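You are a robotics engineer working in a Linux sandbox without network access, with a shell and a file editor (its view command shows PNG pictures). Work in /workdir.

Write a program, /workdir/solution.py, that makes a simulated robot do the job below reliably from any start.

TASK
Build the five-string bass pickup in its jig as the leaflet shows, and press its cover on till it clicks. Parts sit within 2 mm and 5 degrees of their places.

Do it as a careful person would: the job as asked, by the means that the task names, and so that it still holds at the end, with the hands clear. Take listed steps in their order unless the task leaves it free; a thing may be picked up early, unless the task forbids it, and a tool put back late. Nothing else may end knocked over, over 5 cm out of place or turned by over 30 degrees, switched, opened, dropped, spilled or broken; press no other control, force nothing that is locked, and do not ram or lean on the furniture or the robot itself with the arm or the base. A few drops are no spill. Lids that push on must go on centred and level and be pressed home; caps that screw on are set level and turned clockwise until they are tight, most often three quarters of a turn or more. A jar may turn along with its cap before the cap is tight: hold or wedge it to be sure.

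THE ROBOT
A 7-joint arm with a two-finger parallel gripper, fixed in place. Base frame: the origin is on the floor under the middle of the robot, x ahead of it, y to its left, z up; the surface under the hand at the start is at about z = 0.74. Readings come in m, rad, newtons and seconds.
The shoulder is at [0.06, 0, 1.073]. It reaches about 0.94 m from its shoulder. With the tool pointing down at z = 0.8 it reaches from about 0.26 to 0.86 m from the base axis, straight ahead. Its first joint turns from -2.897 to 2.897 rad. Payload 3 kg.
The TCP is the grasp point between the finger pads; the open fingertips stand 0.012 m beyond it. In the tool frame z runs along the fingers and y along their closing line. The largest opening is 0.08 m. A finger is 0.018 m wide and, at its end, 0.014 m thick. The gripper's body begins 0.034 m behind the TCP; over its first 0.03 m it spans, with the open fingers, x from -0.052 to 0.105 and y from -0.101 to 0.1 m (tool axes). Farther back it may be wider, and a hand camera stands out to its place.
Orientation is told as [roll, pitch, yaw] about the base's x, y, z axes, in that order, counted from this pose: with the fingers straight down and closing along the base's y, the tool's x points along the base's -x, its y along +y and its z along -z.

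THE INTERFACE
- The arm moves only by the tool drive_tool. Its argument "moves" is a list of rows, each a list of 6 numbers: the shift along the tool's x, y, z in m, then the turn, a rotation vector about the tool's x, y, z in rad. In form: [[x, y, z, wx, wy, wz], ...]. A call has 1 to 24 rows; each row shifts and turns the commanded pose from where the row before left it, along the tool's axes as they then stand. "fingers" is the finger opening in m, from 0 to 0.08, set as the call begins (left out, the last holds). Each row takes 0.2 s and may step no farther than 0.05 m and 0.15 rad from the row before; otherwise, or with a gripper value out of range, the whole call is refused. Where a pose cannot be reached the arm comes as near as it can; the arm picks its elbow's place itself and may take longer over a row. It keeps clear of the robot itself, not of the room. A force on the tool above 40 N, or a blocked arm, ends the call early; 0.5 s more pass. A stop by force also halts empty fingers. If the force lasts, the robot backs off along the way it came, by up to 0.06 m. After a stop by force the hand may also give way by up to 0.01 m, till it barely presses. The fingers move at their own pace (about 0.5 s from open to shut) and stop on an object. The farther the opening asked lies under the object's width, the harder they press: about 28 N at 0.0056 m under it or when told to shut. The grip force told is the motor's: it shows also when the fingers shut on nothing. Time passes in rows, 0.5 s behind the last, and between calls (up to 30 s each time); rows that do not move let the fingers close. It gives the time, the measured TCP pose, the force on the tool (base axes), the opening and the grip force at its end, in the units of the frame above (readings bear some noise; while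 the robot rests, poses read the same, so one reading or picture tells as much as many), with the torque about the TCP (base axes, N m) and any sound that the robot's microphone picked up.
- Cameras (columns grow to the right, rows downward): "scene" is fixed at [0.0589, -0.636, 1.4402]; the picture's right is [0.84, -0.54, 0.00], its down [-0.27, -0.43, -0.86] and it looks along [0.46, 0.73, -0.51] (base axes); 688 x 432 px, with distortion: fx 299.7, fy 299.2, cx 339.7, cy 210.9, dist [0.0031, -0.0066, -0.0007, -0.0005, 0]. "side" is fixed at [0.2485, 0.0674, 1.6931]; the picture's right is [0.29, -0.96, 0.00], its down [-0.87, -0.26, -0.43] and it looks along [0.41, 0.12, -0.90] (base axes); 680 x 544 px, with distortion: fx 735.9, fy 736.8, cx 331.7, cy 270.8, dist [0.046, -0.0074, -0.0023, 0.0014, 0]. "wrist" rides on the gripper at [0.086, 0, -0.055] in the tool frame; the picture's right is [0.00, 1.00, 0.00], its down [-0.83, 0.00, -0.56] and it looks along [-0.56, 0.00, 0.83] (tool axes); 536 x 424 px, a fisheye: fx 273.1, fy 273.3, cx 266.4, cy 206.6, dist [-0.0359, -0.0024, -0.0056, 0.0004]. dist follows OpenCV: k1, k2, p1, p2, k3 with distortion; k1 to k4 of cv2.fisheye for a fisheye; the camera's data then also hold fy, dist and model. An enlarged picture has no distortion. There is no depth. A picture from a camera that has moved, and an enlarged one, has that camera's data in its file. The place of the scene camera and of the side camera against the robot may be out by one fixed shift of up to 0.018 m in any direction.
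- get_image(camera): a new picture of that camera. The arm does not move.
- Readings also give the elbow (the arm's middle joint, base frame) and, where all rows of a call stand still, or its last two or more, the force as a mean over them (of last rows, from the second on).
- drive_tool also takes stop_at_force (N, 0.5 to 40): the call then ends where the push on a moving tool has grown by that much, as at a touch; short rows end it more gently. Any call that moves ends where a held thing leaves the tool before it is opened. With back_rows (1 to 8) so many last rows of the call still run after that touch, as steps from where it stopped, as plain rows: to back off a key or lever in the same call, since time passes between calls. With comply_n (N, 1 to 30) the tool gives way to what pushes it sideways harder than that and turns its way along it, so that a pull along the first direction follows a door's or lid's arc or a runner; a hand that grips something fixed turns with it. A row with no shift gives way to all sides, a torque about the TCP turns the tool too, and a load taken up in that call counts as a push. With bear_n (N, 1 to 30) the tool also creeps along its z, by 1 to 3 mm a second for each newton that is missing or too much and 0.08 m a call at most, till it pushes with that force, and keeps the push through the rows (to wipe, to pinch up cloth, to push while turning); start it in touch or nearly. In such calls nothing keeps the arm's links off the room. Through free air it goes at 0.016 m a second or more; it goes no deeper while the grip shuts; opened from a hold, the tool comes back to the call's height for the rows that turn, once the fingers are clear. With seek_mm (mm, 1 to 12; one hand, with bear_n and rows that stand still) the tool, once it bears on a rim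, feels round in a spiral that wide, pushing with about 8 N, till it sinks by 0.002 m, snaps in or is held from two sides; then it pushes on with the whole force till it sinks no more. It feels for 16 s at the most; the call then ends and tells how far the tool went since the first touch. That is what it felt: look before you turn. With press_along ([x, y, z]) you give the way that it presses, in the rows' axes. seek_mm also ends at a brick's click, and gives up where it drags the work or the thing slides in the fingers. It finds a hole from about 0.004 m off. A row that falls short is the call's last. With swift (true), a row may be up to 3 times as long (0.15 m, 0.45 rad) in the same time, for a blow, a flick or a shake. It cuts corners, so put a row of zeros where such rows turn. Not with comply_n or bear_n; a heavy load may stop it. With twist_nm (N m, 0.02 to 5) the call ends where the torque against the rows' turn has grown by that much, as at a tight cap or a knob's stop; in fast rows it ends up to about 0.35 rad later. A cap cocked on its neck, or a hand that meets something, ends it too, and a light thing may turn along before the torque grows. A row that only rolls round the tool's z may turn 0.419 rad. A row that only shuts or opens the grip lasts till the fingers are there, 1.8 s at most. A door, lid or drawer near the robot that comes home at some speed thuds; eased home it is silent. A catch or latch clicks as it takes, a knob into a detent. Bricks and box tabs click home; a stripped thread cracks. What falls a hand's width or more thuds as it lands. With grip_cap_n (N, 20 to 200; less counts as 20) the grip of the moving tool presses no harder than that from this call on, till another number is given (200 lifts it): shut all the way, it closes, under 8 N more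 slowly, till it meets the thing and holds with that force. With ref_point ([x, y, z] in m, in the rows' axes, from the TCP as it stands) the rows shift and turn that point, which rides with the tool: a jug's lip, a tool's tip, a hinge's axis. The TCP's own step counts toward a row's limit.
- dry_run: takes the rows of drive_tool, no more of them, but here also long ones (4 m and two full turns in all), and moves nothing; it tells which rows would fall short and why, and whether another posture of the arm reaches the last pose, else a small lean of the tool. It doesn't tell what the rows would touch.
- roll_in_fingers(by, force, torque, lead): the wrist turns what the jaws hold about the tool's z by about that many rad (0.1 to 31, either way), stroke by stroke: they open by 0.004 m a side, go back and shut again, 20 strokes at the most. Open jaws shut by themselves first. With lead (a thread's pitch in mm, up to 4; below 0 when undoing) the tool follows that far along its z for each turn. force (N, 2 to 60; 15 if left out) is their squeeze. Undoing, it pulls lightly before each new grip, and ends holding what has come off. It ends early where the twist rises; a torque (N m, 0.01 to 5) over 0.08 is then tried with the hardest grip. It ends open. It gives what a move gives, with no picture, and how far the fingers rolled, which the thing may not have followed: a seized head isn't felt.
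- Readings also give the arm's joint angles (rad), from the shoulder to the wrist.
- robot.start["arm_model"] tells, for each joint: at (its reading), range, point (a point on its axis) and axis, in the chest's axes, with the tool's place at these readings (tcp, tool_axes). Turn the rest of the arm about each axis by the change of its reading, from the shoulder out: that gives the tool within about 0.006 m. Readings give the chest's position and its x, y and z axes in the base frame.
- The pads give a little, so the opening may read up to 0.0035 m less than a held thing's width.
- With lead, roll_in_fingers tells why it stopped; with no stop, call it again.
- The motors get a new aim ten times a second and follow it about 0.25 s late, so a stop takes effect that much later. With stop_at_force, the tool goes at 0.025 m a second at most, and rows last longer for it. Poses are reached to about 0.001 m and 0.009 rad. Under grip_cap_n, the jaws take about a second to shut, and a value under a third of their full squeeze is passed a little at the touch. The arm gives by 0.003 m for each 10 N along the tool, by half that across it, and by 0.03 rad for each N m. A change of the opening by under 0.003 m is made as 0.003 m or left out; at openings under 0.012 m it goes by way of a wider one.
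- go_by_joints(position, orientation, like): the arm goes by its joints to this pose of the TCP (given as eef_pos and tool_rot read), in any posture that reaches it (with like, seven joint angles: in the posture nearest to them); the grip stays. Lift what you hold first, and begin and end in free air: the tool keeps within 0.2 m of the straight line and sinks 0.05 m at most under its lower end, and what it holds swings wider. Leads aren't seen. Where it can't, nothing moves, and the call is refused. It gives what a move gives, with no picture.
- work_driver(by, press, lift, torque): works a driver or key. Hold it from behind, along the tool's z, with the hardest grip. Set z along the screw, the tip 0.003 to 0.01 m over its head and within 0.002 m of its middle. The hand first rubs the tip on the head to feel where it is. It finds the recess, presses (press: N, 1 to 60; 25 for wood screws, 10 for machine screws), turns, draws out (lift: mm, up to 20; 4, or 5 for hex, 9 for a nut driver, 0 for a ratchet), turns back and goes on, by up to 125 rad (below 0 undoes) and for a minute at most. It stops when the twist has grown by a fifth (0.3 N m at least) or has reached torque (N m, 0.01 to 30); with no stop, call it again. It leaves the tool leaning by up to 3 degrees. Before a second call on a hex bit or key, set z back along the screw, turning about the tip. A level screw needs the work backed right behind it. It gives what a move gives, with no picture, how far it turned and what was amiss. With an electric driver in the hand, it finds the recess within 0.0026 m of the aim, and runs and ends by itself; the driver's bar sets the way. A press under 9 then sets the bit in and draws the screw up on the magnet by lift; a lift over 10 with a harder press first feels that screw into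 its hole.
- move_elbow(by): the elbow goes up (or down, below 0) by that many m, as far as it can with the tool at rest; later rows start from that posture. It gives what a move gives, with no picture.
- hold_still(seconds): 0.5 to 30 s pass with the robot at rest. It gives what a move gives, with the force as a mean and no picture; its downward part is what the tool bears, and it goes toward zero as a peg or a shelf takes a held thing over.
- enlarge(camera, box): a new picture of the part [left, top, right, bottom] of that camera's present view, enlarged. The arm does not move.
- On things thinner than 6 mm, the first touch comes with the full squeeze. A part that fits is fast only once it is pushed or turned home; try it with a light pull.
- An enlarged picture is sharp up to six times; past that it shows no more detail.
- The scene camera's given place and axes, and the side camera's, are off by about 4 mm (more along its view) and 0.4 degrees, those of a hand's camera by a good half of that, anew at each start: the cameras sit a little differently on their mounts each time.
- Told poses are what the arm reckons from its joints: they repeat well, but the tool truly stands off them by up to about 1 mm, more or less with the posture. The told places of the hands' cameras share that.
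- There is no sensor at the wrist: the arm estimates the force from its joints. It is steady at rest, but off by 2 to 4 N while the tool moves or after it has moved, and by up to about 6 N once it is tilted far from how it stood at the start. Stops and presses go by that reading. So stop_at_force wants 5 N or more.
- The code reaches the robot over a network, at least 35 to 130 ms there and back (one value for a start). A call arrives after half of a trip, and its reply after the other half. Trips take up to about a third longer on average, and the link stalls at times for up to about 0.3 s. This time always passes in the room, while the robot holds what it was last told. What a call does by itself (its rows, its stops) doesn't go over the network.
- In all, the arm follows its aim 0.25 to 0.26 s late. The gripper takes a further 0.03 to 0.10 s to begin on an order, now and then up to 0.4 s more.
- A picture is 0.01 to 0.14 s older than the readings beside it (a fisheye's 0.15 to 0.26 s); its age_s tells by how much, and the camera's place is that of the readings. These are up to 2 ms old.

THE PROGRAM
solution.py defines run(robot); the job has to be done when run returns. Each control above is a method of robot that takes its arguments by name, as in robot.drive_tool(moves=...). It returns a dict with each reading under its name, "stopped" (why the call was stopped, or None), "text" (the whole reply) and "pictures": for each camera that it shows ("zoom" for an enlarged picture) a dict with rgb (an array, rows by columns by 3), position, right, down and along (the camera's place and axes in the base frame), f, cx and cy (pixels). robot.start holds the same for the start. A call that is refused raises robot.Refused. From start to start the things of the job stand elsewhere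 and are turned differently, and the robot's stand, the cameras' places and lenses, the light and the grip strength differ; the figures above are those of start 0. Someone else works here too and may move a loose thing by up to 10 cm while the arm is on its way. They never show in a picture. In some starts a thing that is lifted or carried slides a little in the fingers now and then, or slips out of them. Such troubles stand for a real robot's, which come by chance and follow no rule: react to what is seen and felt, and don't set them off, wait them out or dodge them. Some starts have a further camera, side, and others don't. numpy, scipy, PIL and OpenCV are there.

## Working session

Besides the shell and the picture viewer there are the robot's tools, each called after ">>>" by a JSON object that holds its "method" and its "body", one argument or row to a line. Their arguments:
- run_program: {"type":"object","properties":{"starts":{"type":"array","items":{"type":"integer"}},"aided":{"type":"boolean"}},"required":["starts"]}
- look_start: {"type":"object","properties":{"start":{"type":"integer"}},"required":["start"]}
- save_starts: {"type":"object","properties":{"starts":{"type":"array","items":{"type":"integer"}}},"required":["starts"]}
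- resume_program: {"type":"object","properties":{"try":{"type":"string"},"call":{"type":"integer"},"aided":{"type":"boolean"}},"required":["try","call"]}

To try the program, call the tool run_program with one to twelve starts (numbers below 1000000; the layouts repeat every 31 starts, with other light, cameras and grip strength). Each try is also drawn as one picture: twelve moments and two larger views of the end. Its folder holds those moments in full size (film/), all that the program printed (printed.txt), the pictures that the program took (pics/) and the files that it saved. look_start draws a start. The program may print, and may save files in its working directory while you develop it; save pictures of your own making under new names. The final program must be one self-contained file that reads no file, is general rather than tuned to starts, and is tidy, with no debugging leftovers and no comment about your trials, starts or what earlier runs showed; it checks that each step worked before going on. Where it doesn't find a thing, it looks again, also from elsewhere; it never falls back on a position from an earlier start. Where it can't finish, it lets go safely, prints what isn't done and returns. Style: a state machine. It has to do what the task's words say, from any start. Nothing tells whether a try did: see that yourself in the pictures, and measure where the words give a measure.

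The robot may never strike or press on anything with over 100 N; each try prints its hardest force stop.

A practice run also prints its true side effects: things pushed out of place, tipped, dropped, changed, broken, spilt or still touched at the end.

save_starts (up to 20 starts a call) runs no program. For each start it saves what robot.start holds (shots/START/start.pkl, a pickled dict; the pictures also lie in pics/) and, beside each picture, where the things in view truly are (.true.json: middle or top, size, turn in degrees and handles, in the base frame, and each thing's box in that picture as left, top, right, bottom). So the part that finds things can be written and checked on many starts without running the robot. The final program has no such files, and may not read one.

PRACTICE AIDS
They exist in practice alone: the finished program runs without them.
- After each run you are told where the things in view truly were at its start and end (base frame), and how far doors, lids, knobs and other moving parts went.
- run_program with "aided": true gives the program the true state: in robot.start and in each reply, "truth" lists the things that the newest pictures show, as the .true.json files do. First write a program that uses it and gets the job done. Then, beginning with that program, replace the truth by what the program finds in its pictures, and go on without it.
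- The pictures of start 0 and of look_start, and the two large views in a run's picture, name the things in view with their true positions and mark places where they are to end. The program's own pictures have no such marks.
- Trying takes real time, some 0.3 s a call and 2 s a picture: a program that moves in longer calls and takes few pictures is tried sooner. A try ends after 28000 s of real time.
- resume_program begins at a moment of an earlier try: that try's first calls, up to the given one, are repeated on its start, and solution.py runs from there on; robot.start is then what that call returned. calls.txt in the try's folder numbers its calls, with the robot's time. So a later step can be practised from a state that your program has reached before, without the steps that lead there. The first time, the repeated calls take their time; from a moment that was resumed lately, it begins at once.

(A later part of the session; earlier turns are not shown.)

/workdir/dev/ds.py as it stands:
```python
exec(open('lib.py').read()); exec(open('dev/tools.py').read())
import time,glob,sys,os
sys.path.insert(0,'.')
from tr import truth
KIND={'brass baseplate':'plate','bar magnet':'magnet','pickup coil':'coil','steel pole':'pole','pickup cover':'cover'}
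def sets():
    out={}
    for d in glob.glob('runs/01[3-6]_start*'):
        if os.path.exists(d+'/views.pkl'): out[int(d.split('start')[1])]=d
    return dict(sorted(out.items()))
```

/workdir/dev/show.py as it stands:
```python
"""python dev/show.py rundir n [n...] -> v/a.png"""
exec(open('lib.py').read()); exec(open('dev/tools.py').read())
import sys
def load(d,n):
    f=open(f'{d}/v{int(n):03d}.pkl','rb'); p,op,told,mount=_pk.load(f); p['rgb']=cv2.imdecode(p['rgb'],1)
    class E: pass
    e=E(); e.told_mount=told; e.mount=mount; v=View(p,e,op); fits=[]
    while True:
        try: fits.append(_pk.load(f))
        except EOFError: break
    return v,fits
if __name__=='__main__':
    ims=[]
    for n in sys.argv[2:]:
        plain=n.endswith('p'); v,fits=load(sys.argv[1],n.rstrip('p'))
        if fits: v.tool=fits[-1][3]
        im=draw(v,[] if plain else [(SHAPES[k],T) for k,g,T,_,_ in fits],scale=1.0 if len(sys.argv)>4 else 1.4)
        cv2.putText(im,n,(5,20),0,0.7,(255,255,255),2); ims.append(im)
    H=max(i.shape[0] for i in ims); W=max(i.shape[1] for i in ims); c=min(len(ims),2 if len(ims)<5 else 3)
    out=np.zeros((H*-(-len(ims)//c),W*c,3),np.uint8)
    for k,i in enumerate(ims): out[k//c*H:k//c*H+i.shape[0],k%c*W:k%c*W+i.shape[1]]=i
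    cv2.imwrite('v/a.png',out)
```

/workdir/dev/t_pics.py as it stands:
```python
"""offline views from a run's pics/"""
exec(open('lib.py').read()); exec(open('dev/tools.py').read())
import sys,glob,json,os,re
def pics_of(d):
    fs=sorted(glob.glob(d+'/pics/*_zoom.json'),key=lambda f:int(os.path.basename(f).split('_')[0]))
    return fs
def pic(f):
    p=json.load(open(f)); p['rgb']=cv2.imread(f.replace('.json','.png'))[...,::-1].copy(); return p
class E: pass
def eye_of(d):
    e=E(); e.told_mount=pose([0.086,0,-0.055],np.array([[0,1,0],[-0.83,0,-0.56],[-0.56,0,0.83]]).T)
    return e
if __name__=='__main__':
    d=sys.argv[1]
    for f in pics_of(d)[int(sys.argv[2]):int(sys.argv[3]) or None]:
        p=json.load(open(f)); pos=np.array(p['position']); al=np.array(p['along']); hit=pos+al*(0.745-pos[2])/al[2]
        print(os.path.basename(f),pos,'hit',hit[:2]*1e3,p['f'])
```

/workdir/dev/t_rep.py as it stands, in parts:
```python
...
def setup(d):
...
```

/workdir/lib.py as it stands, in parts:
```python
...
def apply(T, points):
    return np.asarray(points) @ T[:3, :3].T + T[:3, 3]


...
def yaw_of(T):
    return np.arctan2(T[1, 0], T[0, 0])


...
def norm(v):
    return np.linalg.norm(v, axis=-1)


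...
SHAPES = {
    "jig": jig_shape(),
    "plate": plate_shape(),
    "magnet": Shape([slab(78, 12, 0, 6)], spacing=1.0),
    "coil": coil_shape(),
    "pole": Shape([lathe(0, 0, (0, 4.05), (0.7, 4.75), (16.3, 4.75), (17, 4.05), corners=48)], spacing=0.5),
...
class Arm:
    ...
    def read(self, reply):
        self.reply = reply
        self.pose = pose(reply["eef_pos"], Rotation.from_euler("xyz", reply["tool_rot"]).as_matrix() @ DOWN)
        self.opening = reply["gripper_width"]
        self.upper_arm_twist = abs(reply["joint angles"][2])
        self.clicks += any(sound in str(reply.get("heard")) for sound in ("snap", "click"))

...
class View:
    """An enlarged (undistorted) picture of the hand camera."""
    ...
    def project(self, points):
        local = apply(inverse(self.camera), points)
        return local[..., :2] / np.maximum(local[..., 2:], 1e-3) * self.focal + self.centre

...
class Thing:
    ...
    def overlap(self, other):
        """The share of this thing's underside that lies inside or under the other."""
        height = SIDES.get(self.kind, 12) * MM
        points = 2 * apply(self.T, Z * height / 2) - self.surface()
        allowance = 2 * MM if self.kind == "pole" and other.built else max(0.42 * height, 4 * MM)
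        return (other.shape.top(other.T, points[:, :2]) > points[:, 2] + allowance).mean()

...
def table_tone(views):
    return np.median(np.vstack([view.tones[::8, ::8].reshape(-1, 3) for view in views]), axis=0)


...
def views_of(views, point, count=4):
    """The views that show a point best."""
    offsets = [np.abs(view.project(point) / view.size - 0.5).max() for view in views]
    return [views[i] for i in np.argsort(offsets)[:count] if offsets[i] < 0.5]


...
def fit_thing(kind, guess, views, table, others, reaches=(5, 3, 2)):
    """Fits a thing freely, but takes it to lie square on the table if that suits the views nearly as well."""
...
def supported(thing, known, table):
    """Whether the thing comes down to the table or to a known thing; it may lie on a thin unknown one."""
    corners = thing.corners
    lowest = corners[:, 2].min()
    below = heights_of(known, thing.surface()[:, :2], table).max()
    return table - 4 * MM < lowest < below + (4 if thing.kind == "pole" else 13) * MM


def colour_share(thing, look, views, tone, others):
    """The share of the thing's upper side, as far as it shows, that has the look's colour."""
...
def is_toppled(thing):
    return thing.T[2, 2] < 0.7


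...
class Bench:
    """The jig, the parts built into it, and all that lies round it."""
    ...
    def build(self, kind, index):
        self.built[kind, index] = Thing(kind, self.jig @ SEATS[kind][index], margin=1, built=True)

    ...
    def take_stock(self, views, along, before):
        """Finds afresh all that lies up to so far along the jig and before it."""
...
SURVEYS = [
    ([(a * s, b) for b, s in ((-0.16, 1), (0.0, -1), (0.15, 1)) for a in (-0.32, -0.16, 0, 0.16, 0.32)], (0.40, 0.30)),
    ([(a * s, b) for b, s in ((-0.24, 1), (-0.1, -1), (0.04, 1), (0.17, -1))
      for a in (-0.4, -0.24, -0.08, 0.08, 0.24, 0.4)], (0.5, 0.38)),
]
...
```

```bash
cd /workdir && cat > dev/t_336b.py <<'E'
exec(open('dev/t_rep.py').read().split("if __name__=='__main__':\n    d=sys.argv[1]; e,jig")[0])
import pickle,time
d='runs/064_start336'
e,jig,groups=setup(d)
_g=guesses_of
def guesses_of(kind,look,relief,tone,known,region):
    for i,g in enumerate(_g(kind,look,relief,tone,known,region)):
        if kind=='magnet':
            views=views_of(relief.views,apply(g,SHAPES[kind].middle))
            if views:
                t=fit_thing(kind,g,views,relief.table,known); views=views_of(relief.views,t.middle)
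                print('   guess',i,t.middle*1e3,'yaw %.0f'%np.degrees(yaw_of(t.T)),'%.2f'%t.agreement,t.on_table,'share %.2f'%(colour_share(t,look,views,tone,known) if views else -1),supported(t,known,relief.table),[(o.kind,round(t.overlap(o),2)) for o in known if t.overlap(o)>0.2])
        yield g
for k in map(int,sys.argv[1:]):
    views=[View(pic(f),e,0.08) for f in groups[k]]
    b=Bench(jig); b.build('plate',0)
    if k>2: b.build('magnet',0)
    b.take_stock(views,*SURVEYS[len(views)>15][1])
    print('survey',k)
    for t in b.stands+b.leaflet+b.loose:
        if t.kind!='pole': print('   ',t.kind,t.middle*1e3,f'{t.agreement:.2f}',t.on_table,'toppled' if is_toppled(t) else '')
E
python dev/t_336b.py 1 8
```

```text
   guess 0 [466.37 263.25 742.96] yaw 101 0.85 True share 0.86 True []
   guess 1 [241.17 517.5  742.96] yaw 94 0.90 True share 0.82 True []
   guess 2 [466.37 263.24 742.96] yaw 101 0.85 True share 0.85 True []
   guess 3 [554.6  275.86 748.18] yaw 135 0.71 False share 0.15 True [('holder', np.float64(0.38))]
   guess 4 [566.42 265.13 746.94] yaw 137 0.66 False share 0.05 True [('holder', np.float64(0.5))]
   guess 5 [552.68 277.77 748.18] yaw 135 0.71 False share 0.16 True [('holder', np.float64(0.38))]
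   guess 6 [560.63 279.68 742.96] yaw 135 0.73 True share 0.00 True [('holder', np.float64(0.9))]
   guess 7 [399.73 691.74 763.58] yaw 41 0.45 False share 0.02 True []
   guess 8 [465.71 624.29 767.13] yaw 41 0.64 False share 0.00 False []
   guess 9 [361.08 532.69 766.52] yaw 41 0.66 False share 0.00 False []
   guess 10 [412.68 577.85 766.72] yaw 41 0.64 False share 0.00 False []
   guess 11 [389.9  557.87 766.64] yaw 41 0.68 False share 0.00 False []
   guess 12 [427.78 594.07 764.38] yaw 42 0.44 False share 0.01 True []
   guess 13 [380.72 549.79 766.67] yaw 41 0.68 False share 0.01 False []
   guess 14 [353.1  525.57 766.58] yaw 41 0.61 False share 0.02 False []
   guess 15 [408.28 577.72 763.98] yaw 41 0.46 False share 0.01 True []
   guess 16 [361.11 532.59 766.74] yaw 41 0.66 False share 0.00 False []
   guess 17 [432.17 594.98 766.8 ] yaw 41 0.62 False share 0.00 False []
survey 1
    tray [383.47 615.81 747.46] 0.75 True 
    holder [567.85 313.78 746.26] 0.95 True 
    leaflet [702.4  647.38 870.84] 1.00 False toppled
    cover [737.81 341.4  750.46] 0.84 True 
    coil [524.17 500.43 745.96] 0.89 True 
    coil [450.74 776.34 745.96] 0.78 True 
    magnet [241.17 517.5  742.96] 0.90 True 
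    magnet [466.37 263.24 742.96] 0.85 True 
   guess 0 [459.49 475.99 765.49] yaw 135 0.94 False share 0.23 True [('magnet', np.float64(0.87))]
   guess 1 [488.22 488.44 776.18] yaw 135 0.54 False share 0.07 False []
   guess 2 [461.25 473.94 765.81] yaw 135 0.93 False share 0.23 True [('magnet', np.float64(0.87))]
   guess 3 [538.8  288.04 747.84] yaw 135 0.54 False share 0.00 True []
   guess 4 [564.15 266.56 747.92] yaw 135 0.70 False share 0.05 True [('holder', np.float64(0.38))]
   guess 5 [547.51 279.34 747.92] yaw 135 0.54 False share 0.00 True []
   guess 6 [382.54 552.66 766.33] yaw 41 0.42 False share 0.01 False []
   guess 7 [397.88 692.34 765.11] yaw 42 0.55 False share 0.01 False []
   guess 8 [389.12 557.63 766.18] yaw 41 0.64 False share 0.00 False []
   guess 9 [552.47 278.13 747.95] yaw 135 0.69 False share 0.05 True [('holder', np.float64(0.38))]
   guess 10 [361.15 532.41 767.34] yaw 41 0.67 False share 0.00 False []
   guess 11 [246.62 517.27 745.96] yaw 94 0.88 True share 0.73 True []
   guess 12 [353.13 525.23 767.46] yaw 41 0.65 False share 0.02 False []
   guess 13 [407.48 573.02 767.48] yaw 41 0.61 False share 0.00 False []
   guess 14 [382.6  678.28 764.33] yaw 41 0.50 False share 0.01 False []
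survey 8
    tray [383.45 615.83 747.46] 0.79 True 
    holder [568.05 313.84 746.26] 0.94 True 
    leaflet [705.23 644.56 870.84] 1.00 False toppled
    cover [737.86 341.23 750.46] 0.85 True 
    coil [524.19 500.49 745.96] 0.89 True 
    coil [450.29 775.95 745.96] 0.81 True 
    magnet [246.62 517.27 745.96] 0.88 True toppled
```

```bash
cd /workdir && cat dev/t_col2.py | head -40; cat dev/t_all.py | head -50; ls shots/0 shots/0/pics; ls -d runs/*/pics | wc -l; df -h /workdir | tail -1
```

```text
exec(open('dev/ds.py').read())
out={}
for s,d in sets().items():
    e,vs,x=load_views(d); J=x['jig']; vs=vs[x['n1']:]; tone=table_tone(vs)
    def vt(v):
        t=v.tones[::6,::6].reshape(-1,3); w=t[:,0]-t[:,2]; return np.median(t[w<np.percentile(w,20)+0.1],axis=0)
    VT={id(v):vt(v) for v in vs}
    for q in truth(s%31):
        k=KIND[q['name']]; c=np.array(q['centre']); top=q['foot_top_z'][1]
        if k=='pole': P=np.array([[c[0],c[1],top]])
        elif q['tilt']>3 and q['tilt']<80: P=c[None]+[0,0,{'magnet':.003,'coil':.006,'plate':-.006,'cover':.01}[k]]; 
        else: P=np.array([[c[0],c[1],top if k!='plate' else c[2]-.006]])
        if k=='coil' and q['tilt']<80:
            a=np.radians(q['yaw']) if 'yaw' in q else 0
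            if q['tilt']>3: continue
            P=P+np.array([-np.sin(a),np.cos(a),0])*0.008
        for v in views_of(vs,P[0]):
            u=np.minimum(v.project(P)[0].round().astype(int),v.size-1); t=v.tones[u[1],u[0]]
            a=t-tone; b=t-VT[id(v)]
            out.setdefault(k+('S' if q['tilt']>80 else ''),[]).append([a[0]-a[2],a.mean(),b[0]-b[2],b.mean()])
for k,v in out.items():
    print(k,len(v)); print(np.percentile(v,[1,5,50,95,99],axis=0).T)
print(truth(0)[0])
"""first survey of every traced run against the truth"""
import sys,re,time,glob,json,os
exec(open('dev/show.py').read().split("if __name__")[0])
KIND={'brass baseplate':'plate','bar magnet':'magnet','pickup coil':'coil','steel pole':'pole','pickup cover':'cover'}
def truth(l):
    out=[]
    for f in glob.glob(f'shots/{l}/pics/*.true.json'):
        for t in json.load(open(f))['things']:
            if t['name'] in KIND and not any(k==KIND[t['name']] and norm(c-t['centre'])<0.003 for k,c in out): out.append((KIND[t['name']],np.array(t['centre'])))
    return out
def first_survey(d):
    ns=sorted(int(os.path.basename(f)[1:-4]) for f in glob.glob(d+'/v[0-9]*.pkl')); out=[]
    for n in ns[:45]:
        v=load(d,n)[0]
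        if v.camera[2,3]>(0.9 if out else 1.0) and v.focal>480 and (not out or abs(v.focal-out[0][1].focal)<0.2): out.append((n,v))
        elif len(out)>8: break
        else: out=[]
    return [v for n,v in out]
if __name__=='__main__':
    for d in sys.argv[1:]:
        if not os.path.exists(d+'/cal.pkl'): continue
        _LOG.clear(); l=int(d.split('start')[1])%31; vs=first_survey(d)
        if len(vs)<9: print(d,'no views',len(vs)); continue
        b=Bench(_pk.load(open(d+'/cal.pkl','rb'))['jig']); b.take_stock(vs,0.4,0.3); TR=truth(l)
        ghosts=[(t.kind,np.round(t.middle*1e3).tolist(),round(float(t.agreement),2)) for t in b.loose if not any(k==t.kind and norm(c-t.middle)<0.007 for k,c in TR)]
        missed=[(k,(c*1e3).round().tolist()) for k,c in TR if not any(k==t.kind and norm(c-t.middle)<0.007 for t in b.loose)]
        print(d[5:],'L',l,len(vs),len(TR),len(b.loose),len(b.stands),'GHOST %s'%ghosts if ghosts else '','MISSED %s'%missed if missed else '',flush=True)
shots/0:
pics
start.pkl

shots/0/pics:
000_scene.json
000_scene.png
000_scene.true.json
000_side.json
000_side.png
000_side.true.json
000_wrist.json
000_wrist.png
000_wrist.true.json
195
/dev/vda        252G   13G   69G  16% /
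```

```bash
cd /workdir && cat > dev/t_col3.py <<'E'
exec(open('dev/t_rep.py').read().split("if __name__=='__main__':\n    d=sys.argv[1]; e,jig")[0])
import pickle
KIND={'brass baseplate':'plate','bar magnet':'magnet','pickup coil':'coil','steel pole':'pole','pickup cover':'cover'}
def truth(l):
    out=[]
    for f in glob.glob(f'shots/{l}/pics/*.true.json'):
        for t in json.load(open(f))['things']:
            if t['name'] in KIND and not any(o['name']==t['name'] and norm(np.array(o['centre'])-t['centre'])<0.003 for o in out): out.append(t)
    return out
res={}
for d in sys.argv[2:]:
    try:
        e,jig,groups=setup(d); vs=[View(pic(f),e,0.08) for f in groups[0]]
    except Exception as x: print(d,'skip',repr(x)[:50]); continue
    if len(vs)<12: continue
    tone=table_tone(vs); row={}
    allt=np.vstack([v.tones[::8,::8].reshape(-1,3) for v in vs]); w=allt[:,0]-allt[:,2]
    for q in truth(int(d.split('start')[1])%31):
        k=KIND[q['name']]; c=np.array(q['centre']); top=q['foot_top_z'][1]
        if k=='pole': P=np.array([[c[0],c[1],top]])
        elif k=='magnet': P=c[None]+[0,0,.003]
        elif k=='cover': P=np.array([[c[0],c[1],top]])
        else: continue
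        for v in views_of(vs,P[0]):
            u=np.clip(v.project(P)[0].round().astype(int),1,v.size-2); t=v.tones[u[1]-1:u[1]+2,u[0]-1:u[0]+2].mean(axis=(0,1)); a=t-tone
            row.setdefault(k,[]).append([a[0]-a[2],a.mean()])
    res[d]=(tone,np.percentile(w,[5,20,35,50,65])-(tone[0]-tone[2]),row)
pickle.dump(res,open(sys.argv[1],'wb'))
E
ls -d runs/0{3[5-9],4[0-6],55,56,62,63,64}_start* > v/list.txt; wc -l v/list.txt
(OMP_NUM_THREADS=1 timeout 550 python dev/t_col3.py v/c1.pkl $(awk 'NR%2' v/list.txt) & OMP_NUM_THREADS=1 timeout 550 python dev/t_col3.py v/c2.pkl $(awk 'NR%2==0' v/list.txt); wait)
python - <<'E'
import pickle,numpy as np
np.set_printoptions(precision=2,suppress=True,linewidth=200)
r={**pickle.load(open('/workdir/v/c1.pkl','rb')),**pickle.load(open('/workdir/v/c2.pkl','rb'))}
rows=[]
for d,(tone,pc,row) in r.items():
    m={k:np.median(row[k],axis=0) for k in row}
    if len(m)==3: rows.append(np.r_[int(d.split('start')[1]),pc,m['magnet'],m['pole'],m['cover']])
rows=np.array(rows); rows=rows[rows[:,6].argsort()]
print('start | w pct 5 20 35 50 65 | magnet w l | pole w l | cover w l'); print(rows[:8]); print(rows[-5:]); print(len(rows))
for i,n in enumerate((5,20,35,50,65)): print(n,'magnet',np.percentile(rows[:,6]-rows[:,1+i],[0,10,50,90,100]),'pole',np.percentile(rows[:,8]-rows[:,1+i],[0,10,50,90,100]),'cover',np.percentile(rows[:,10]-rows[:,1+i],[0,10,50,90,100]))
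print('now',np.percentile(rows[:,6:],[0,10,50,90,100],axis=0).T)
E
```

```text
47 v/list.txt
runs/036_start273 skip FileNotFoundError(2, 'No such file or directory')
runs/038_start273 skip FileNotFoundError(2, 'No such file or directory')
runs/040_start176 skip FileNotFoundError(2, 'No such file or directory')
runs/042_start226 skip FileNotFoundError(2, 'No such file or directory')
runs/044_start176 skip FileNotFoundError(2, 'No such file or directory')
runs/035_start273 skip FileNotFoundError(2, 'No such file or directory')
runs/037_start273 skip FileNotFoundError(2, 'No such file or directory')
runs/039_start226 skip FileNotFoundError(2, 'No such file or directory')
runs/041_start226 skip FileNotFoundError(2, 'No such file or directory')
runs/043_start226 skip FileNotFoundError(2, 'No such file or directory')
runs/045_start273 skip FileNotFoundError(2, 'No such file or directory')
start | w pct 5 20 35 50 65 | magnet w l | pole w l | cover w l
[[336.    -0.14  -0.12  -0.11  -0.1   -0.08   0.2   -0.26   0.35   0.45   0.27  -1.17]
 [325.    -0.12  -0.11  -0.09  -0.08  -0.07   0.23  -0.43   0.34   0.57   0.3   -1.12]
 [310.    -0.1   -0.08  -0.07  -0.06  -0.05   0.23  -0.29   0.38   0.46   0.25  -0.45]
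 [313.    -0.13  -0.11  -0.1   -0.08  -0.06   0.24  -0.45   0.38   0.55   0.23  -0.74]
 [319.    -0.1   -0.08  -0.07  -0.06  -0.05   0.24  -0.29   0.36   0.56   0.37  -1.05]
 [315.    -0.11  -0.09  -0.08  -0.07  -0.05   0.25  -0.54   0.39   0.52   0.37  -1.  ]
 [316.    -0.08  -0.07  -0.06  -0.05  -0.04   0.25  -0.35   0.34   0.52   0.42  -1.24]
 [288.    -0.09  -0.07  -0.06  -0.05  -0.04   0.25  -0.33   0.37   0.57   0.38  -1.03]]
[[328.    -0.07  -0.05  -0.04  -0.03  -0.02   0.28  -0.45   0.43   0.47   0.41  -1.02]
 [327.    -0.07  -0.05  -0.04  -0.03  -0.02   0.28  -0.4    0.41   0.47   0.33  -1.12]
 [337.    -0.07  -0.05  -0.04  -0.03  -0.02   0.28  -0.53   0.37   0.52   0.39  -1.1 ]
 [304.    -0.07  -0.05  -0.04  -0.03  -0.02   0.28  -0.49   0.35   0.51   0.42  -1.12]
 [335.    -0.07  -0.06  -0.05  -0.04  -0.03   0.29  -0.63   0.34   0.57   0.4   -1.11]]
36
5 magnet [0.33 0.34 0.35 0.35 0.37] pole [0.42 0.45 0.49 0.51 0.53] cover [0.34 0.36 0.46 0.49 0.5 ]
20 magnet [0.31 0.32 0.33 0.34 0.35] pole [0.4  0.43 0.47 0.49 0.51] cover [0.32 0.34 0.45 0.47 0.49]
35 magnet [0.3  0.31 0.32 0.33 0.34] pole [0.39 0.42 0.46 0.48 0.5 ] cover [0.31 0.33 0.43 0.46 0.48]
50 magnet [0.29 0.3  0.31 0.32 0.33] pole [0.38 0.41 0.45 0.47 0.49] cover [0.3  0.31 0.42 0.45 0.47]
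65 magnet [0.28 0.28 0.29 0.3  0.32] pole [0.37 0.39 0.43 0.45 0.47] cover [0.28 0.3  0.41 0.44 0.45]
now [[ 0.2   0.24  0.26  0.28  0.29]
 [-0.63 -0.53 -0.43 -0.29 -0.26]
 [ 0.34  0.35  0.4   0.43  0.45]
 [ 0.35  0.41  0.5   0.57  0.62]
 [ 0.23  0.27  0.38  0.42  0.42]
 [-1.24 -1.12 -1.06 -0.82 -0.45]]
```

```bash
cd /workdir && md5sum solution.py && wc -l src/*.py && cat src/g_things.py
```

```text
c0f1257f3d770605f5b1dcb3f88ecc62  solution.py
  208 src/a_geom.py
   91 src/b_shapes.py
  140 src/c_arm.py
  144 src/d_eye.py
  153 src/e_search.py
   73 src/f_survey.py
  236 src/g_things.py
  265 src/h_plan.py
  229 src/i_bench.py
  442 src/j_job.py
 1981 total


# ---------------------------------------------------------------- finding the things on the table

class Thing:
    """Something at a pose. The hand keeps the margin (in mm) away from its sides."""

    def __init__(self, kind, T, agreement=1.0, margin=2, on_table=False, built=False):
        self.kind, self.shape, self.T = kind, SHAPES[kind], T
        self.agreement, self.margin, self.on_table, self.built = agreement, margin, on_table, built
        self.middle = apply(T, self.shape.middle)
        self.corners = apply(T, self.shape.corners)
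        self.close_views = []
        self.presses, self.felt_home = 0, False

    @cached_property
    def height_map(self):
        """The first cell and the heights of its upper side, in cells of a millimetre."""
        low = np.floor(self.corners.min(axis=0)[:2] / MM).astype(int) - self.margin - 1
        high = np.ceil(self.corners.max(axis=0)[:2] / MM).astype(int) + self.margin + 1
        heights = self.shape.top(self.T, grid(low, high, 1) * MM).reshape(high[::-1] - low[::-1] + 1)
        disc = cv2.getStructuringElement(cv2.MORPH_ELLIPSE, (2 * self.margin + 1,) * 2)
        return low, cv2.dilate(heights.astype(np.float32), disc)

    @property
    def merit(self):
        return self.agreement + 0.15 * self.on_table

    def surface(self, step=2 * MM):
        return upper_side(self.shape, self.T, step)

    def overlap(self, other):
        """The share of this thing's underside that lies inside or under the other."""
        height = SIDES.get(self.kind, 12) * MM
        points = 2 * apply(self.T, Z * height / 2) - self.surface()
        allowance = 2 * MM if self.kind == "pole" and other.built else max(0.42 * height, 4 * MM)
        return (other.shape.top(other.T, points[:, :2]) > points[:, 2] + allowance).mean()

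    def bears(self, other):
        """Whether the other thing lies over this one."""
        points = self.surface()
        return (other.shape.top(other.T, points[:, :2]) > points[:, 2] + 2 * MM).sum() >= 4


# The ways in which each kind shows from above: its warmth (log red over blue) and lightness against
# the table, the share of its upper side that has this colour, and its attitudes (lift in mm, pitch
# and roll in degrees).
Look = namedtuple("Look", "warmth lightness share attitudes")
FLAT = [(0, 0, 0), (7, 0, 0), (14, 0, 0)]
LOOKS = {
    "tray": [Look((0.5, 1.3), (-1.3, 0.0), 0.4, FLAT[:1])],
    "holder": [Look((0.5, 1.3), (-1.3, 0.0), 0.4, FLAT[:1])],
    "plate": [Look((0.9, 2.5), (-1.0, 1.2), 0.4, FLAT + [(0, 10, 0), (0, -10, 0), (0, 0, 16), (0, 0, -16)])],
    "cover": [Look((0.15, 0.6), (-2.0, 0.0), 0.5, FLAT + [(0, 10, 0), (0, -10, 0)])],
    "coil": [Look((0.25, 0.9), (0.1, 1.5), 0.4, FLAT + [(0, 13, 0), (0, -13, 0), (3, 0, 20), (3, 0, -20)]),
             Look((1.1, 2.6), (-1.1, 0.6), 0.4, [(0, 0, 90), (7, 0, 90), (0, 10, 90), (0, -10, 90)])],
    "magnet": [Look((0.17, 0.42), (-1.0, 0.1), 0.6,
                    FLAT + [(0, 0, 90)] + [(0, pitch, 0) for pitch in (-25, -13, 13, 25)])],
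    "pole": [Look((0.05, 0.7), (0.0, 1.5), 0.45, FLAT),
             Look((0.1, 0.7), (-0.5, 1.5), 0.6, [(lift, 90, 0) for lift in (0, 7, 14)])],
}
LEAST_AGREEMENT = {"tray": 0.35, "holder": 0.4, "plate": 0.4, "cover": 0.45, "coil": 0.48, "magnet": 0.5, "pole": 0.42}
LEAFLET_SLOPE = np.radians(62)


def gap_between(a, b):
    return norm(a.surface(5 * MM)[:, None, :2] - b.surface(5 * MM)[:, :2]).min()


def blockers_of(things):
    return [(thing.shape, thing.T) for thing in things]


def table_tone(views):
    return np.median(np.vstack([view.tones[::8, ::8].reshape(-1, 3) for view in views]), axis=0)


def looks_like(look, tones):
    """Which tones (counted from the table's) suit the look."""
    warmth, lightness = tones[..., 0] - tones[..., 2], tones.mean(axis=-1)
    return ((look.warmth[0] < warmth) & (warmth < look.warmth[1])
            & (look.lightness[0] < lightness) & (lightness < look.lightness[1]))


def views_of(views, point, count=4):
    """The views that show a point best."""
    offsets = [np.abs(view.project(point) / view.size - 0.5).max() for view in views]
    return [views[i] for i in np.argsort(offsets)[:count] if offsets[i] < 0.5]


def canonical(kind, T):
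    """The same body, with the axes chosen among those that its symmetry allows.

    z points up; for a thing on its side y does, and for a lying pole y is level."""
    shape, axes = SHAPES[kind], T[:3, :3]
    if kind == "pole":
        axis = axes[:, 2] * (1 if axes[2, 2] >= 0 else -1)
        level = unit(np.cross(axis, X if axis[2] > 0.99 else Z))
        axes = np.c_[np.cross(level, axis), level, axis]
    elif kind in ("coil", "magnet") and axes[2, 1] + axes[2, 2] < 0:
        axes = axes * [1, -1, -1]
    return pose(apply(T, shape.middle), axes) @ shift(*-shape.middle)


def settle_on_table(shape, T, table):
    """The nearest pose in which the shape lies square on the table."""
    face = np.abs(T[2, :3]).argmax()
    up = T[:3, face] * np.sign(T[2, face])
    level = turn(unit(np.cross(up, Z)) * np.arccos(min(up[2], 1))) @ pose(axes=T[:3, :3])
    level = shift(*apply(T, shape.middle) - apply(level, shape.middle)) @ level
    return shift(z=table - apply(level, shape.corners)[:, 2].min()) @ level


def fit_thing(kind, guess, views, table, others, reaches=(5, 3, 2)):
    """Fits a thing freely, but takes it to lie square on the table if that suits the views nearly as well."""
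    shape, blockers = SHAPES[kind], blockers_of(others)
    tilt = 0.15 if abs(guess[2, 2]) < 0.9 else 0.01
    turns = np.array([tilt, tilt, 0.001] if kind == "pole" else [0.15, 0.05, 0.05])
    T, agreement = fit(shape, guess, views, np.r_[[3 * MM] * 3, turns], reaches, blockers)
    T = canonical(kind, T)
    square = settle_on_table(shape, T, table)
    if norm(apply(square, shape.corners) - apply(T, shape.corners)).max() < 10 * MM:
        upright = np.abs(square[2, :3])
        firm = np.r_[(3 - 2.7 * upright) * MM, 0.001 + turns * upright]
        square, square_agreement = fit(shape, square, views, firm, reaches, blockers)
        propped = heights_of(others, apply(T, shape.points)[:, :2], table).max() > table
        if square_agreement > (0.95 if propped else 0.75) * agreement:
            return Thing(kind, settle_on_table(shape, square, table), square_agreement, on_table=True)
    return Thing(kind, T, agreement)


def find_leaflet(views, jig):
    """The leaflet, which leans back behind the jig: found by the bright edge at its foot."""
    strip = apply(jig, [(x, y, 0) for x in (-0.45, 0.45) for y in (0.1, 0.4)])
    relief = Relief(views, strip.min(axis=0), strip.max(axis=0), jig[2, 3], levels=1)
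    lightness = np.clip((relief.tones - table_tone(views)).mean(axis=-1), 0, 0.6)
    places = apply(jig, grid((-0.18, 0.15), (0.18, 0.34), 2 * MM) @ np.eye(2, 3))
    foot = np.linspace(-0.21, 0.21, 85)[:, None] * X
    ends = np.outer([1, -1], np.linspace(0.213, 0.24, 10)).reshape(-1, 1) * X + 2 * MM * Y
    best, leaflet = 0.2, None
    for yaw in yaw_of(jig) + np.radians(np.arange(-12, 12.1, 0.5)):
        bands = [apply(turn(Z * yaw), foot + Y * side * MM) for side in (-5, -2, 2, 5)]
        scores = [-0.5, -0.5, 0.5, 0.5] @ np.array([relief.gather(lightness, b, places).mean(axis=1) for b in bands])
        scores -= 0.15 * relief.gather(lightness, apply(turn(Z * yaw), ends), places).mean(axis=1)
        if scores.max() > best:
            best = scores.max()
            leaflet = Thing("leaflet", flat_pose(*places[scores.argmax()], yaw) @ turn(X * LEAFLET_SLOPE), margin=6)
    return leaflet


def heights_of(things, places, table):
    """The height of what is uppermost over each place (x, y)."""
    heights = np.full(len(places), table)
    for thing in things:
        corners = thing.corners[:, :2]
        near = ((places >= corners.min(axis=0)) & (places <= corners.max(axis=0))).all(axis=1)
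        if near.any():
            heights[near] = np.maximum(heights[near], thing.shape.top(thing.T, places[near]))
    return heights


def supported(thing, known, table):
    """Whether the thing comes down to the table or to a known thing; it may lie on a thin unknown one."""
    corners = thing.corners
    lowest = corners[:, 2].min()
    below = heights_of(known, thing.surface()[:, :2], table).max()
    return table - 4 * MM < lowest < below + (4 if thing.kind == "pole" else 13) * MM


def colour_share(thing, look, views, tone, others):
    """The share of the thing's upper side, as far as it shows, that has the look's colour."""
    points = thing.surface(1 * MM if thing.kind == "pole" else 3 * MM)
    tones = []
    for view in views:
        pixels = view.project(points)
        columns, rows = pixels[view.inside(pixels) & ~view.hidden(points, blockers_of(others))].astype(int).T
        tones.append(view.tones[rows, columns] - tone)
    return looks_like(look, np.vstack(tones)).sum() / max(sum(map(len, tones)), len(points) / 2)


def guesses_of(kind, look, relief, tone, known, region):
    """Poses at which a thing with this look may lie, the likeliest first."""
    shape = SHAPES[kind]
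    places = relief.places(np.ones(relief.size[::-1], bool), 1)[:, :2]
    floor = heights_of(known, places, relief.table).reshape(relief.size[::-1]) - relief.table
    levels = np.arange(len(relief.shown))[:, None, None] * relief.LEVEL
    suits = np.array([looks_like(look, tones - tone) for tones in relief.tones])
    suits &= relief.shown & ((levels > floor + 3 * MM) | (floor < MM))
    attitudes = [resting(shape, *attitude) for attitude in look.attitudes]
    if kind in SEATS:
        tops = {round(SEATS[thing.kind][0][2, 3] / MM) + SIDES[thing.kind] for thing in known if thing.built}
        attitudes += [shift(z=top * MM) @ attitudes[0] for top in tops | {round(SEATS["plate"][0][2, 3] / MM)}]
    if kind == "pole":
        suits &= levels < cv2.dilate(floor, np.ones((5, 5))) + apply(attitudes[0], shape.corners)[:, 2].max() + 3 * MM
    mask = cv2.blur(suits[1:].any(axis=0).astype(np.float32), (5, 5) if kind == "pole" else (9, 9)) > 0.3
    places = relief.places(mask & region(places).reshape(mask.shape), 1 if kind == "pole" else 2)
    if kind != "pole":
        yaws, turns = range(0, 180, 4), [0.15, 0.08, 0.03] if len(attitudes) > 1 else [0, 0, 0.03]
    else:
        yaws, turns = ([0], [0, 0, 0]) if look.attitudes is FLAT else (range(0, 180, 15), [0.15, 0.05, 0])
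    for guess in scan(relief, shape, attitudes, places, np.radians(yaws), 8 * MM, suits):
        yield climb(relief, shape, guess, np.array([0.003, 0.002, 0.003, *turns]))


def find_things(kind, wanted, relief, tone, known, region):
    """Up to so many things of a kind, besides the known ones."""
    found = []
    for look in LOOKS[kind]:
        others = known + found
        if sum(thing.on_table or thing.agreement > 0.6 for thing in found) >= wanted:
            break
        for guess in itertools.islice(guesses_of(kind, look, relief, tone, others, region), 12 + 3 * wanted):
            views = views_of(relief.views, apply(guess, SHAPES[kind].middle))
            if not views:
                continue
            thing = fit_thing(kind, guess, views, relief.table, others)
            views = views_of(relief.views, thing.middle)
            if (views and thing.agreement > LEAST_AGREEMENT[kind] and supported(thing, known, relief.table)
                    and colour_share(thing, look, views, tone, others) > look.share
                    and all(thing.overlap(other) < 0.5 for other in known)):
                found = best_apart(found + [thing], relief.views)
    return found[:wanted]


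def best_apart(things, views):
    """The things by falling merit, without those that are another reading of a better one."""
    def same(a, b):
        view = views_of(views, a.middle, 1)[0]
        hulls = [cv2.convexHull(view.project(thing.corners).astype(np.float32)) for thing in (a, b)]
        return cv2.intersectConvexConvex(*hulls)[0] > 0.45 * min(map(cv2.contourArea, hulls))

    kept = []
    for thing in sorted(things, key=lambda thing: -thing.merit):
        if not any(same(thing, other) for other in kept):
            kept.append(thing)
    return kept
```

```bash
cd /workdir && cat dev/t_336b.py && cat dev/t_col3.py && cat dev/t_all.py && cat dev/t_rep.py
```

```text
exec(open('dev/t_rep.py').read().split("if __name__=='__main__':\n    d=sys.argv[1]; e,jig")[0])
import pickle,time
d='runs/064_start336'
e,jig,groups=setup(d)
_g=guesses_of
def guesses_of(kind,look,relief,tone,known,region):
    for i,g in enumerate(_g(kind,look,relief,tone,known,region)):
        if kind=='magnet':
            views=views_of(relief.views,apply(g,SHAPES[kind].middle))
            if views:
                t=fit_thing(kind,g,views,relief.table,known); views=views_of(relief.views,t.middle)
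                print('   guess',i,t.middle*1e3,'yaw %.0f'%np.degrees(yaw_of(t.T)),'%.2f'%t.agreement,t.on_table,'share %.2f'%(colour_share(t,look,views,tone,known) if views else -1),supported(t,known,relief.table),[(o.kind,round(t.overlap(o),2)) for o in known if t.overlap(o)>0.2])
        yield g
for k in map(int,sys.argv[1:]):
    views=[View(pic(f),e,0.08) for f in groups[k]]
    b=Bench(jig); b.build('plate',0)
    if k>2: b.build('magnet',0)
    b.take_stock(views,*SURVEYS[len(views)>15][1])
    print('survey',k)
    for t in b.stands+b.leaflet+b.loose:
        if t.kind!='pole': print('   ',t.kind,t.middle*1e3,f'{t.agreement:.2f}',t.on_table,'toppled' if is_toppled(t) else '')
exec(open('dev/t_rep.py').read().split("if __name__=='__main__':\n    d=sys.argv[1]; e,jig")[0])
import pickle
KIND={'brass baseplate':'plate','bar magnet':'magnet','pickup coil':'coil','steel pole':'pole','pickup cover':'cover'}
def truth(l):
    out=[]
    for f in glob.glob(f'shots/{l}/pics/*.true.json'):
        for t in json.load(open(f))['things']:
            if t['name'] in KIND and not any(o['name']==t['name'] and norm(np.array(o['centre'])-t['centre'])<0.003 for o in out): out.append(t)
    return out
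res={}
for d in sys.argv[2:]:
    try:
        e,jig,groups=setup(d); vs=[View(pic(f),e,0.08) for f in groups[0]]
    except Exception as x: print(d,'skip',repr(x)[:50]); continue
    if len(vs)<12: continue
    tone=table_tone(vs); row={}
    allt=np.vstack([v.tones[::8,::8].reshape(-1,3) for v in vs]); w=allt[:,0]-allt[:,2]
    for q in truth(int(d.split('start')[1])%31):
        k=KIND[q['name']]; c=np.array(q['centre']); top=q['foot_top_z'][1]
        if k=='pole': P=np.array([[c[0],c[1],top]])
        elif k=='magnet': P=c[None]+[0,0,.003]
        elif k=='cover': P=np.array([[c[0],c[1],top]])
        else: continue
        for v in views_of(vs,P[0]):
            u=np.clip(v.project(P)[0].round().astype(int),1,v.size-2); t=v.tones[u[1]-1:u[1]+2,u[0]-1:u[0]+2].mean(axis=(0,1)); a=t-tone
            row.setdefault(k,[]).append([a[0]-a[2],a.mean()])
    res[d]=(tone,np.percentile(w,[5,20,35,50,65])-(tone[0]-tone[2]),row)
pickle.dump(res,open(sys.argv[1],'wb'))
"""first survey of every traced run against the truth"""
import sys,re,time,glob,json,os
exec(open('dev/show.py').read().split("if __name__")[0])
KIND={'brass baseplate':'plate','bar magnet':'magnet','pickup coil':'coil','steel pole':'pole','pickup cover':'cover'}
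def truth(l):
    out=[]
    for f in glob.glob(f'shots/{l}/pics/*.true.json'):
        for t in json.load(open(f))['things']:
            if t['name'] in KIND and not any(k==KIND[t['name']] and norm(c-t['centre'])<0.003 for k,c in out): out.append((KIND[t['name']],np.array(t['centre'])))
    return out
def first_survey(d):
    ns=sorted(int(os.path.basename(f)[1:-4]) for f in glob.glob(d+'/v[0-9]*.pkl')); out=[]
    for n in ns[:45]:
        v=load(d,n)[0]
        if v.camera[2,3]>(0.9 if out else 1.0) and v.focal>480 and (not out or abs(v.focal-out[0][1].focal)<0.2): out.append((n,v))
        elif len(out)>8: break
        else: out=[]
    return [v for n,v in out]
if __name__=='__main__':
    for d in sys.argv[1:]:
        if not os.path.exists(d+'/cal.pkl'): continue
        _LOG.clear(); l=int(d.split('start')[1])%31; vs=first_survey(d)
        if len(vs)<9: print(d,'no views',len(vs)); continue
        b=Bench(_pk.load(open(d+'/cal.pkl','rb'))['jig']); b.take_stock(vs,0.4,0.3); TR=truth(l)
        ghosts=[(t.kind,np.round(t.middle*1e3).tolist(),round(float(t.agreement),2)) for t in b.loose if not any(k==t.kind and norm(c-t.middle)<0.007 for k,c in TR)]
        missed=[(k,(c*1e3).round().tolist()) for k,c in TR if not any(k==t.kind and norm(c-t.middle)<0.007 for t in b.loose)]
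        print(d[5:],'L',l,len(vs),len(TR),len(b.loose),len(b.stands),'GHOST %s'%ghosts if ghosts else '','MISSED %s'%missed if missed else '',flush=True)
exec(open('dev/t_pics.py').read().split("if __name__")[0])
def setup(d):
    import pickle
    fs=pics_of(d); w=json.load(open(d+'/pics/000_wrist.json'))
    e=E(); e.told_mount=pose([0.086,0,-0.055],np.array([[0,1,0],[-0.8267,0,-0.5626],[-0.5626,0,0.8267]]).T); e.mount=e.told_mount
    foc=[json.load(open(f))['f'] for f in fs]
    i=0
    while abs(foc[i+1]-foc[0])<1: i+=1
    rough=jig_in(View(pic(fs[i]),e,0.08))
    j=i+1
    while not abs(foc[j]-foc[j+1])<0.2: j+=1
    jig=calibrate(e,rough,[View(pic(f),e,0.08) for f in fs[i+1:j]])
    sf=foc[j]; groups=[]; cur=[]
    for f,x in zip(fs,foc):
        if abs(x-sf)<0.2: cur.append(f)
        else:
            if len(cur)>5: groups.append(cur)
            cur=[]
    if len(cur)>5: groups.append(cur)
    return e,jig,groups
if __name__=='__main__':
    d=sys.argv[1]; e,jig,groups=setup(d); print(pstr(jig),len(groups),[(os.path.basename(g[0]),len(g)) for g in groups])
    for k in sys.argv[2:]:
        g=groups[int(k)]; views=[View(pic(f),e,0.08) for f in g]
        b=Bench(jig)
        if int(k)<0:
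            for kind,n in dict(plate=1,magnet=2,coil=2,pole=9).items():
                for i in range(n): b.build(kind,i)
        b.take_stock(views,0.4,0.3)
        print('survey',k)
        for t in b.stands+b.leaflet+b.loose: print('   ',t.kind,t.middle*1e3,f'{t.agreement:.2f}',t.on_table,'toppled' if is_toppled(t) else '')
```

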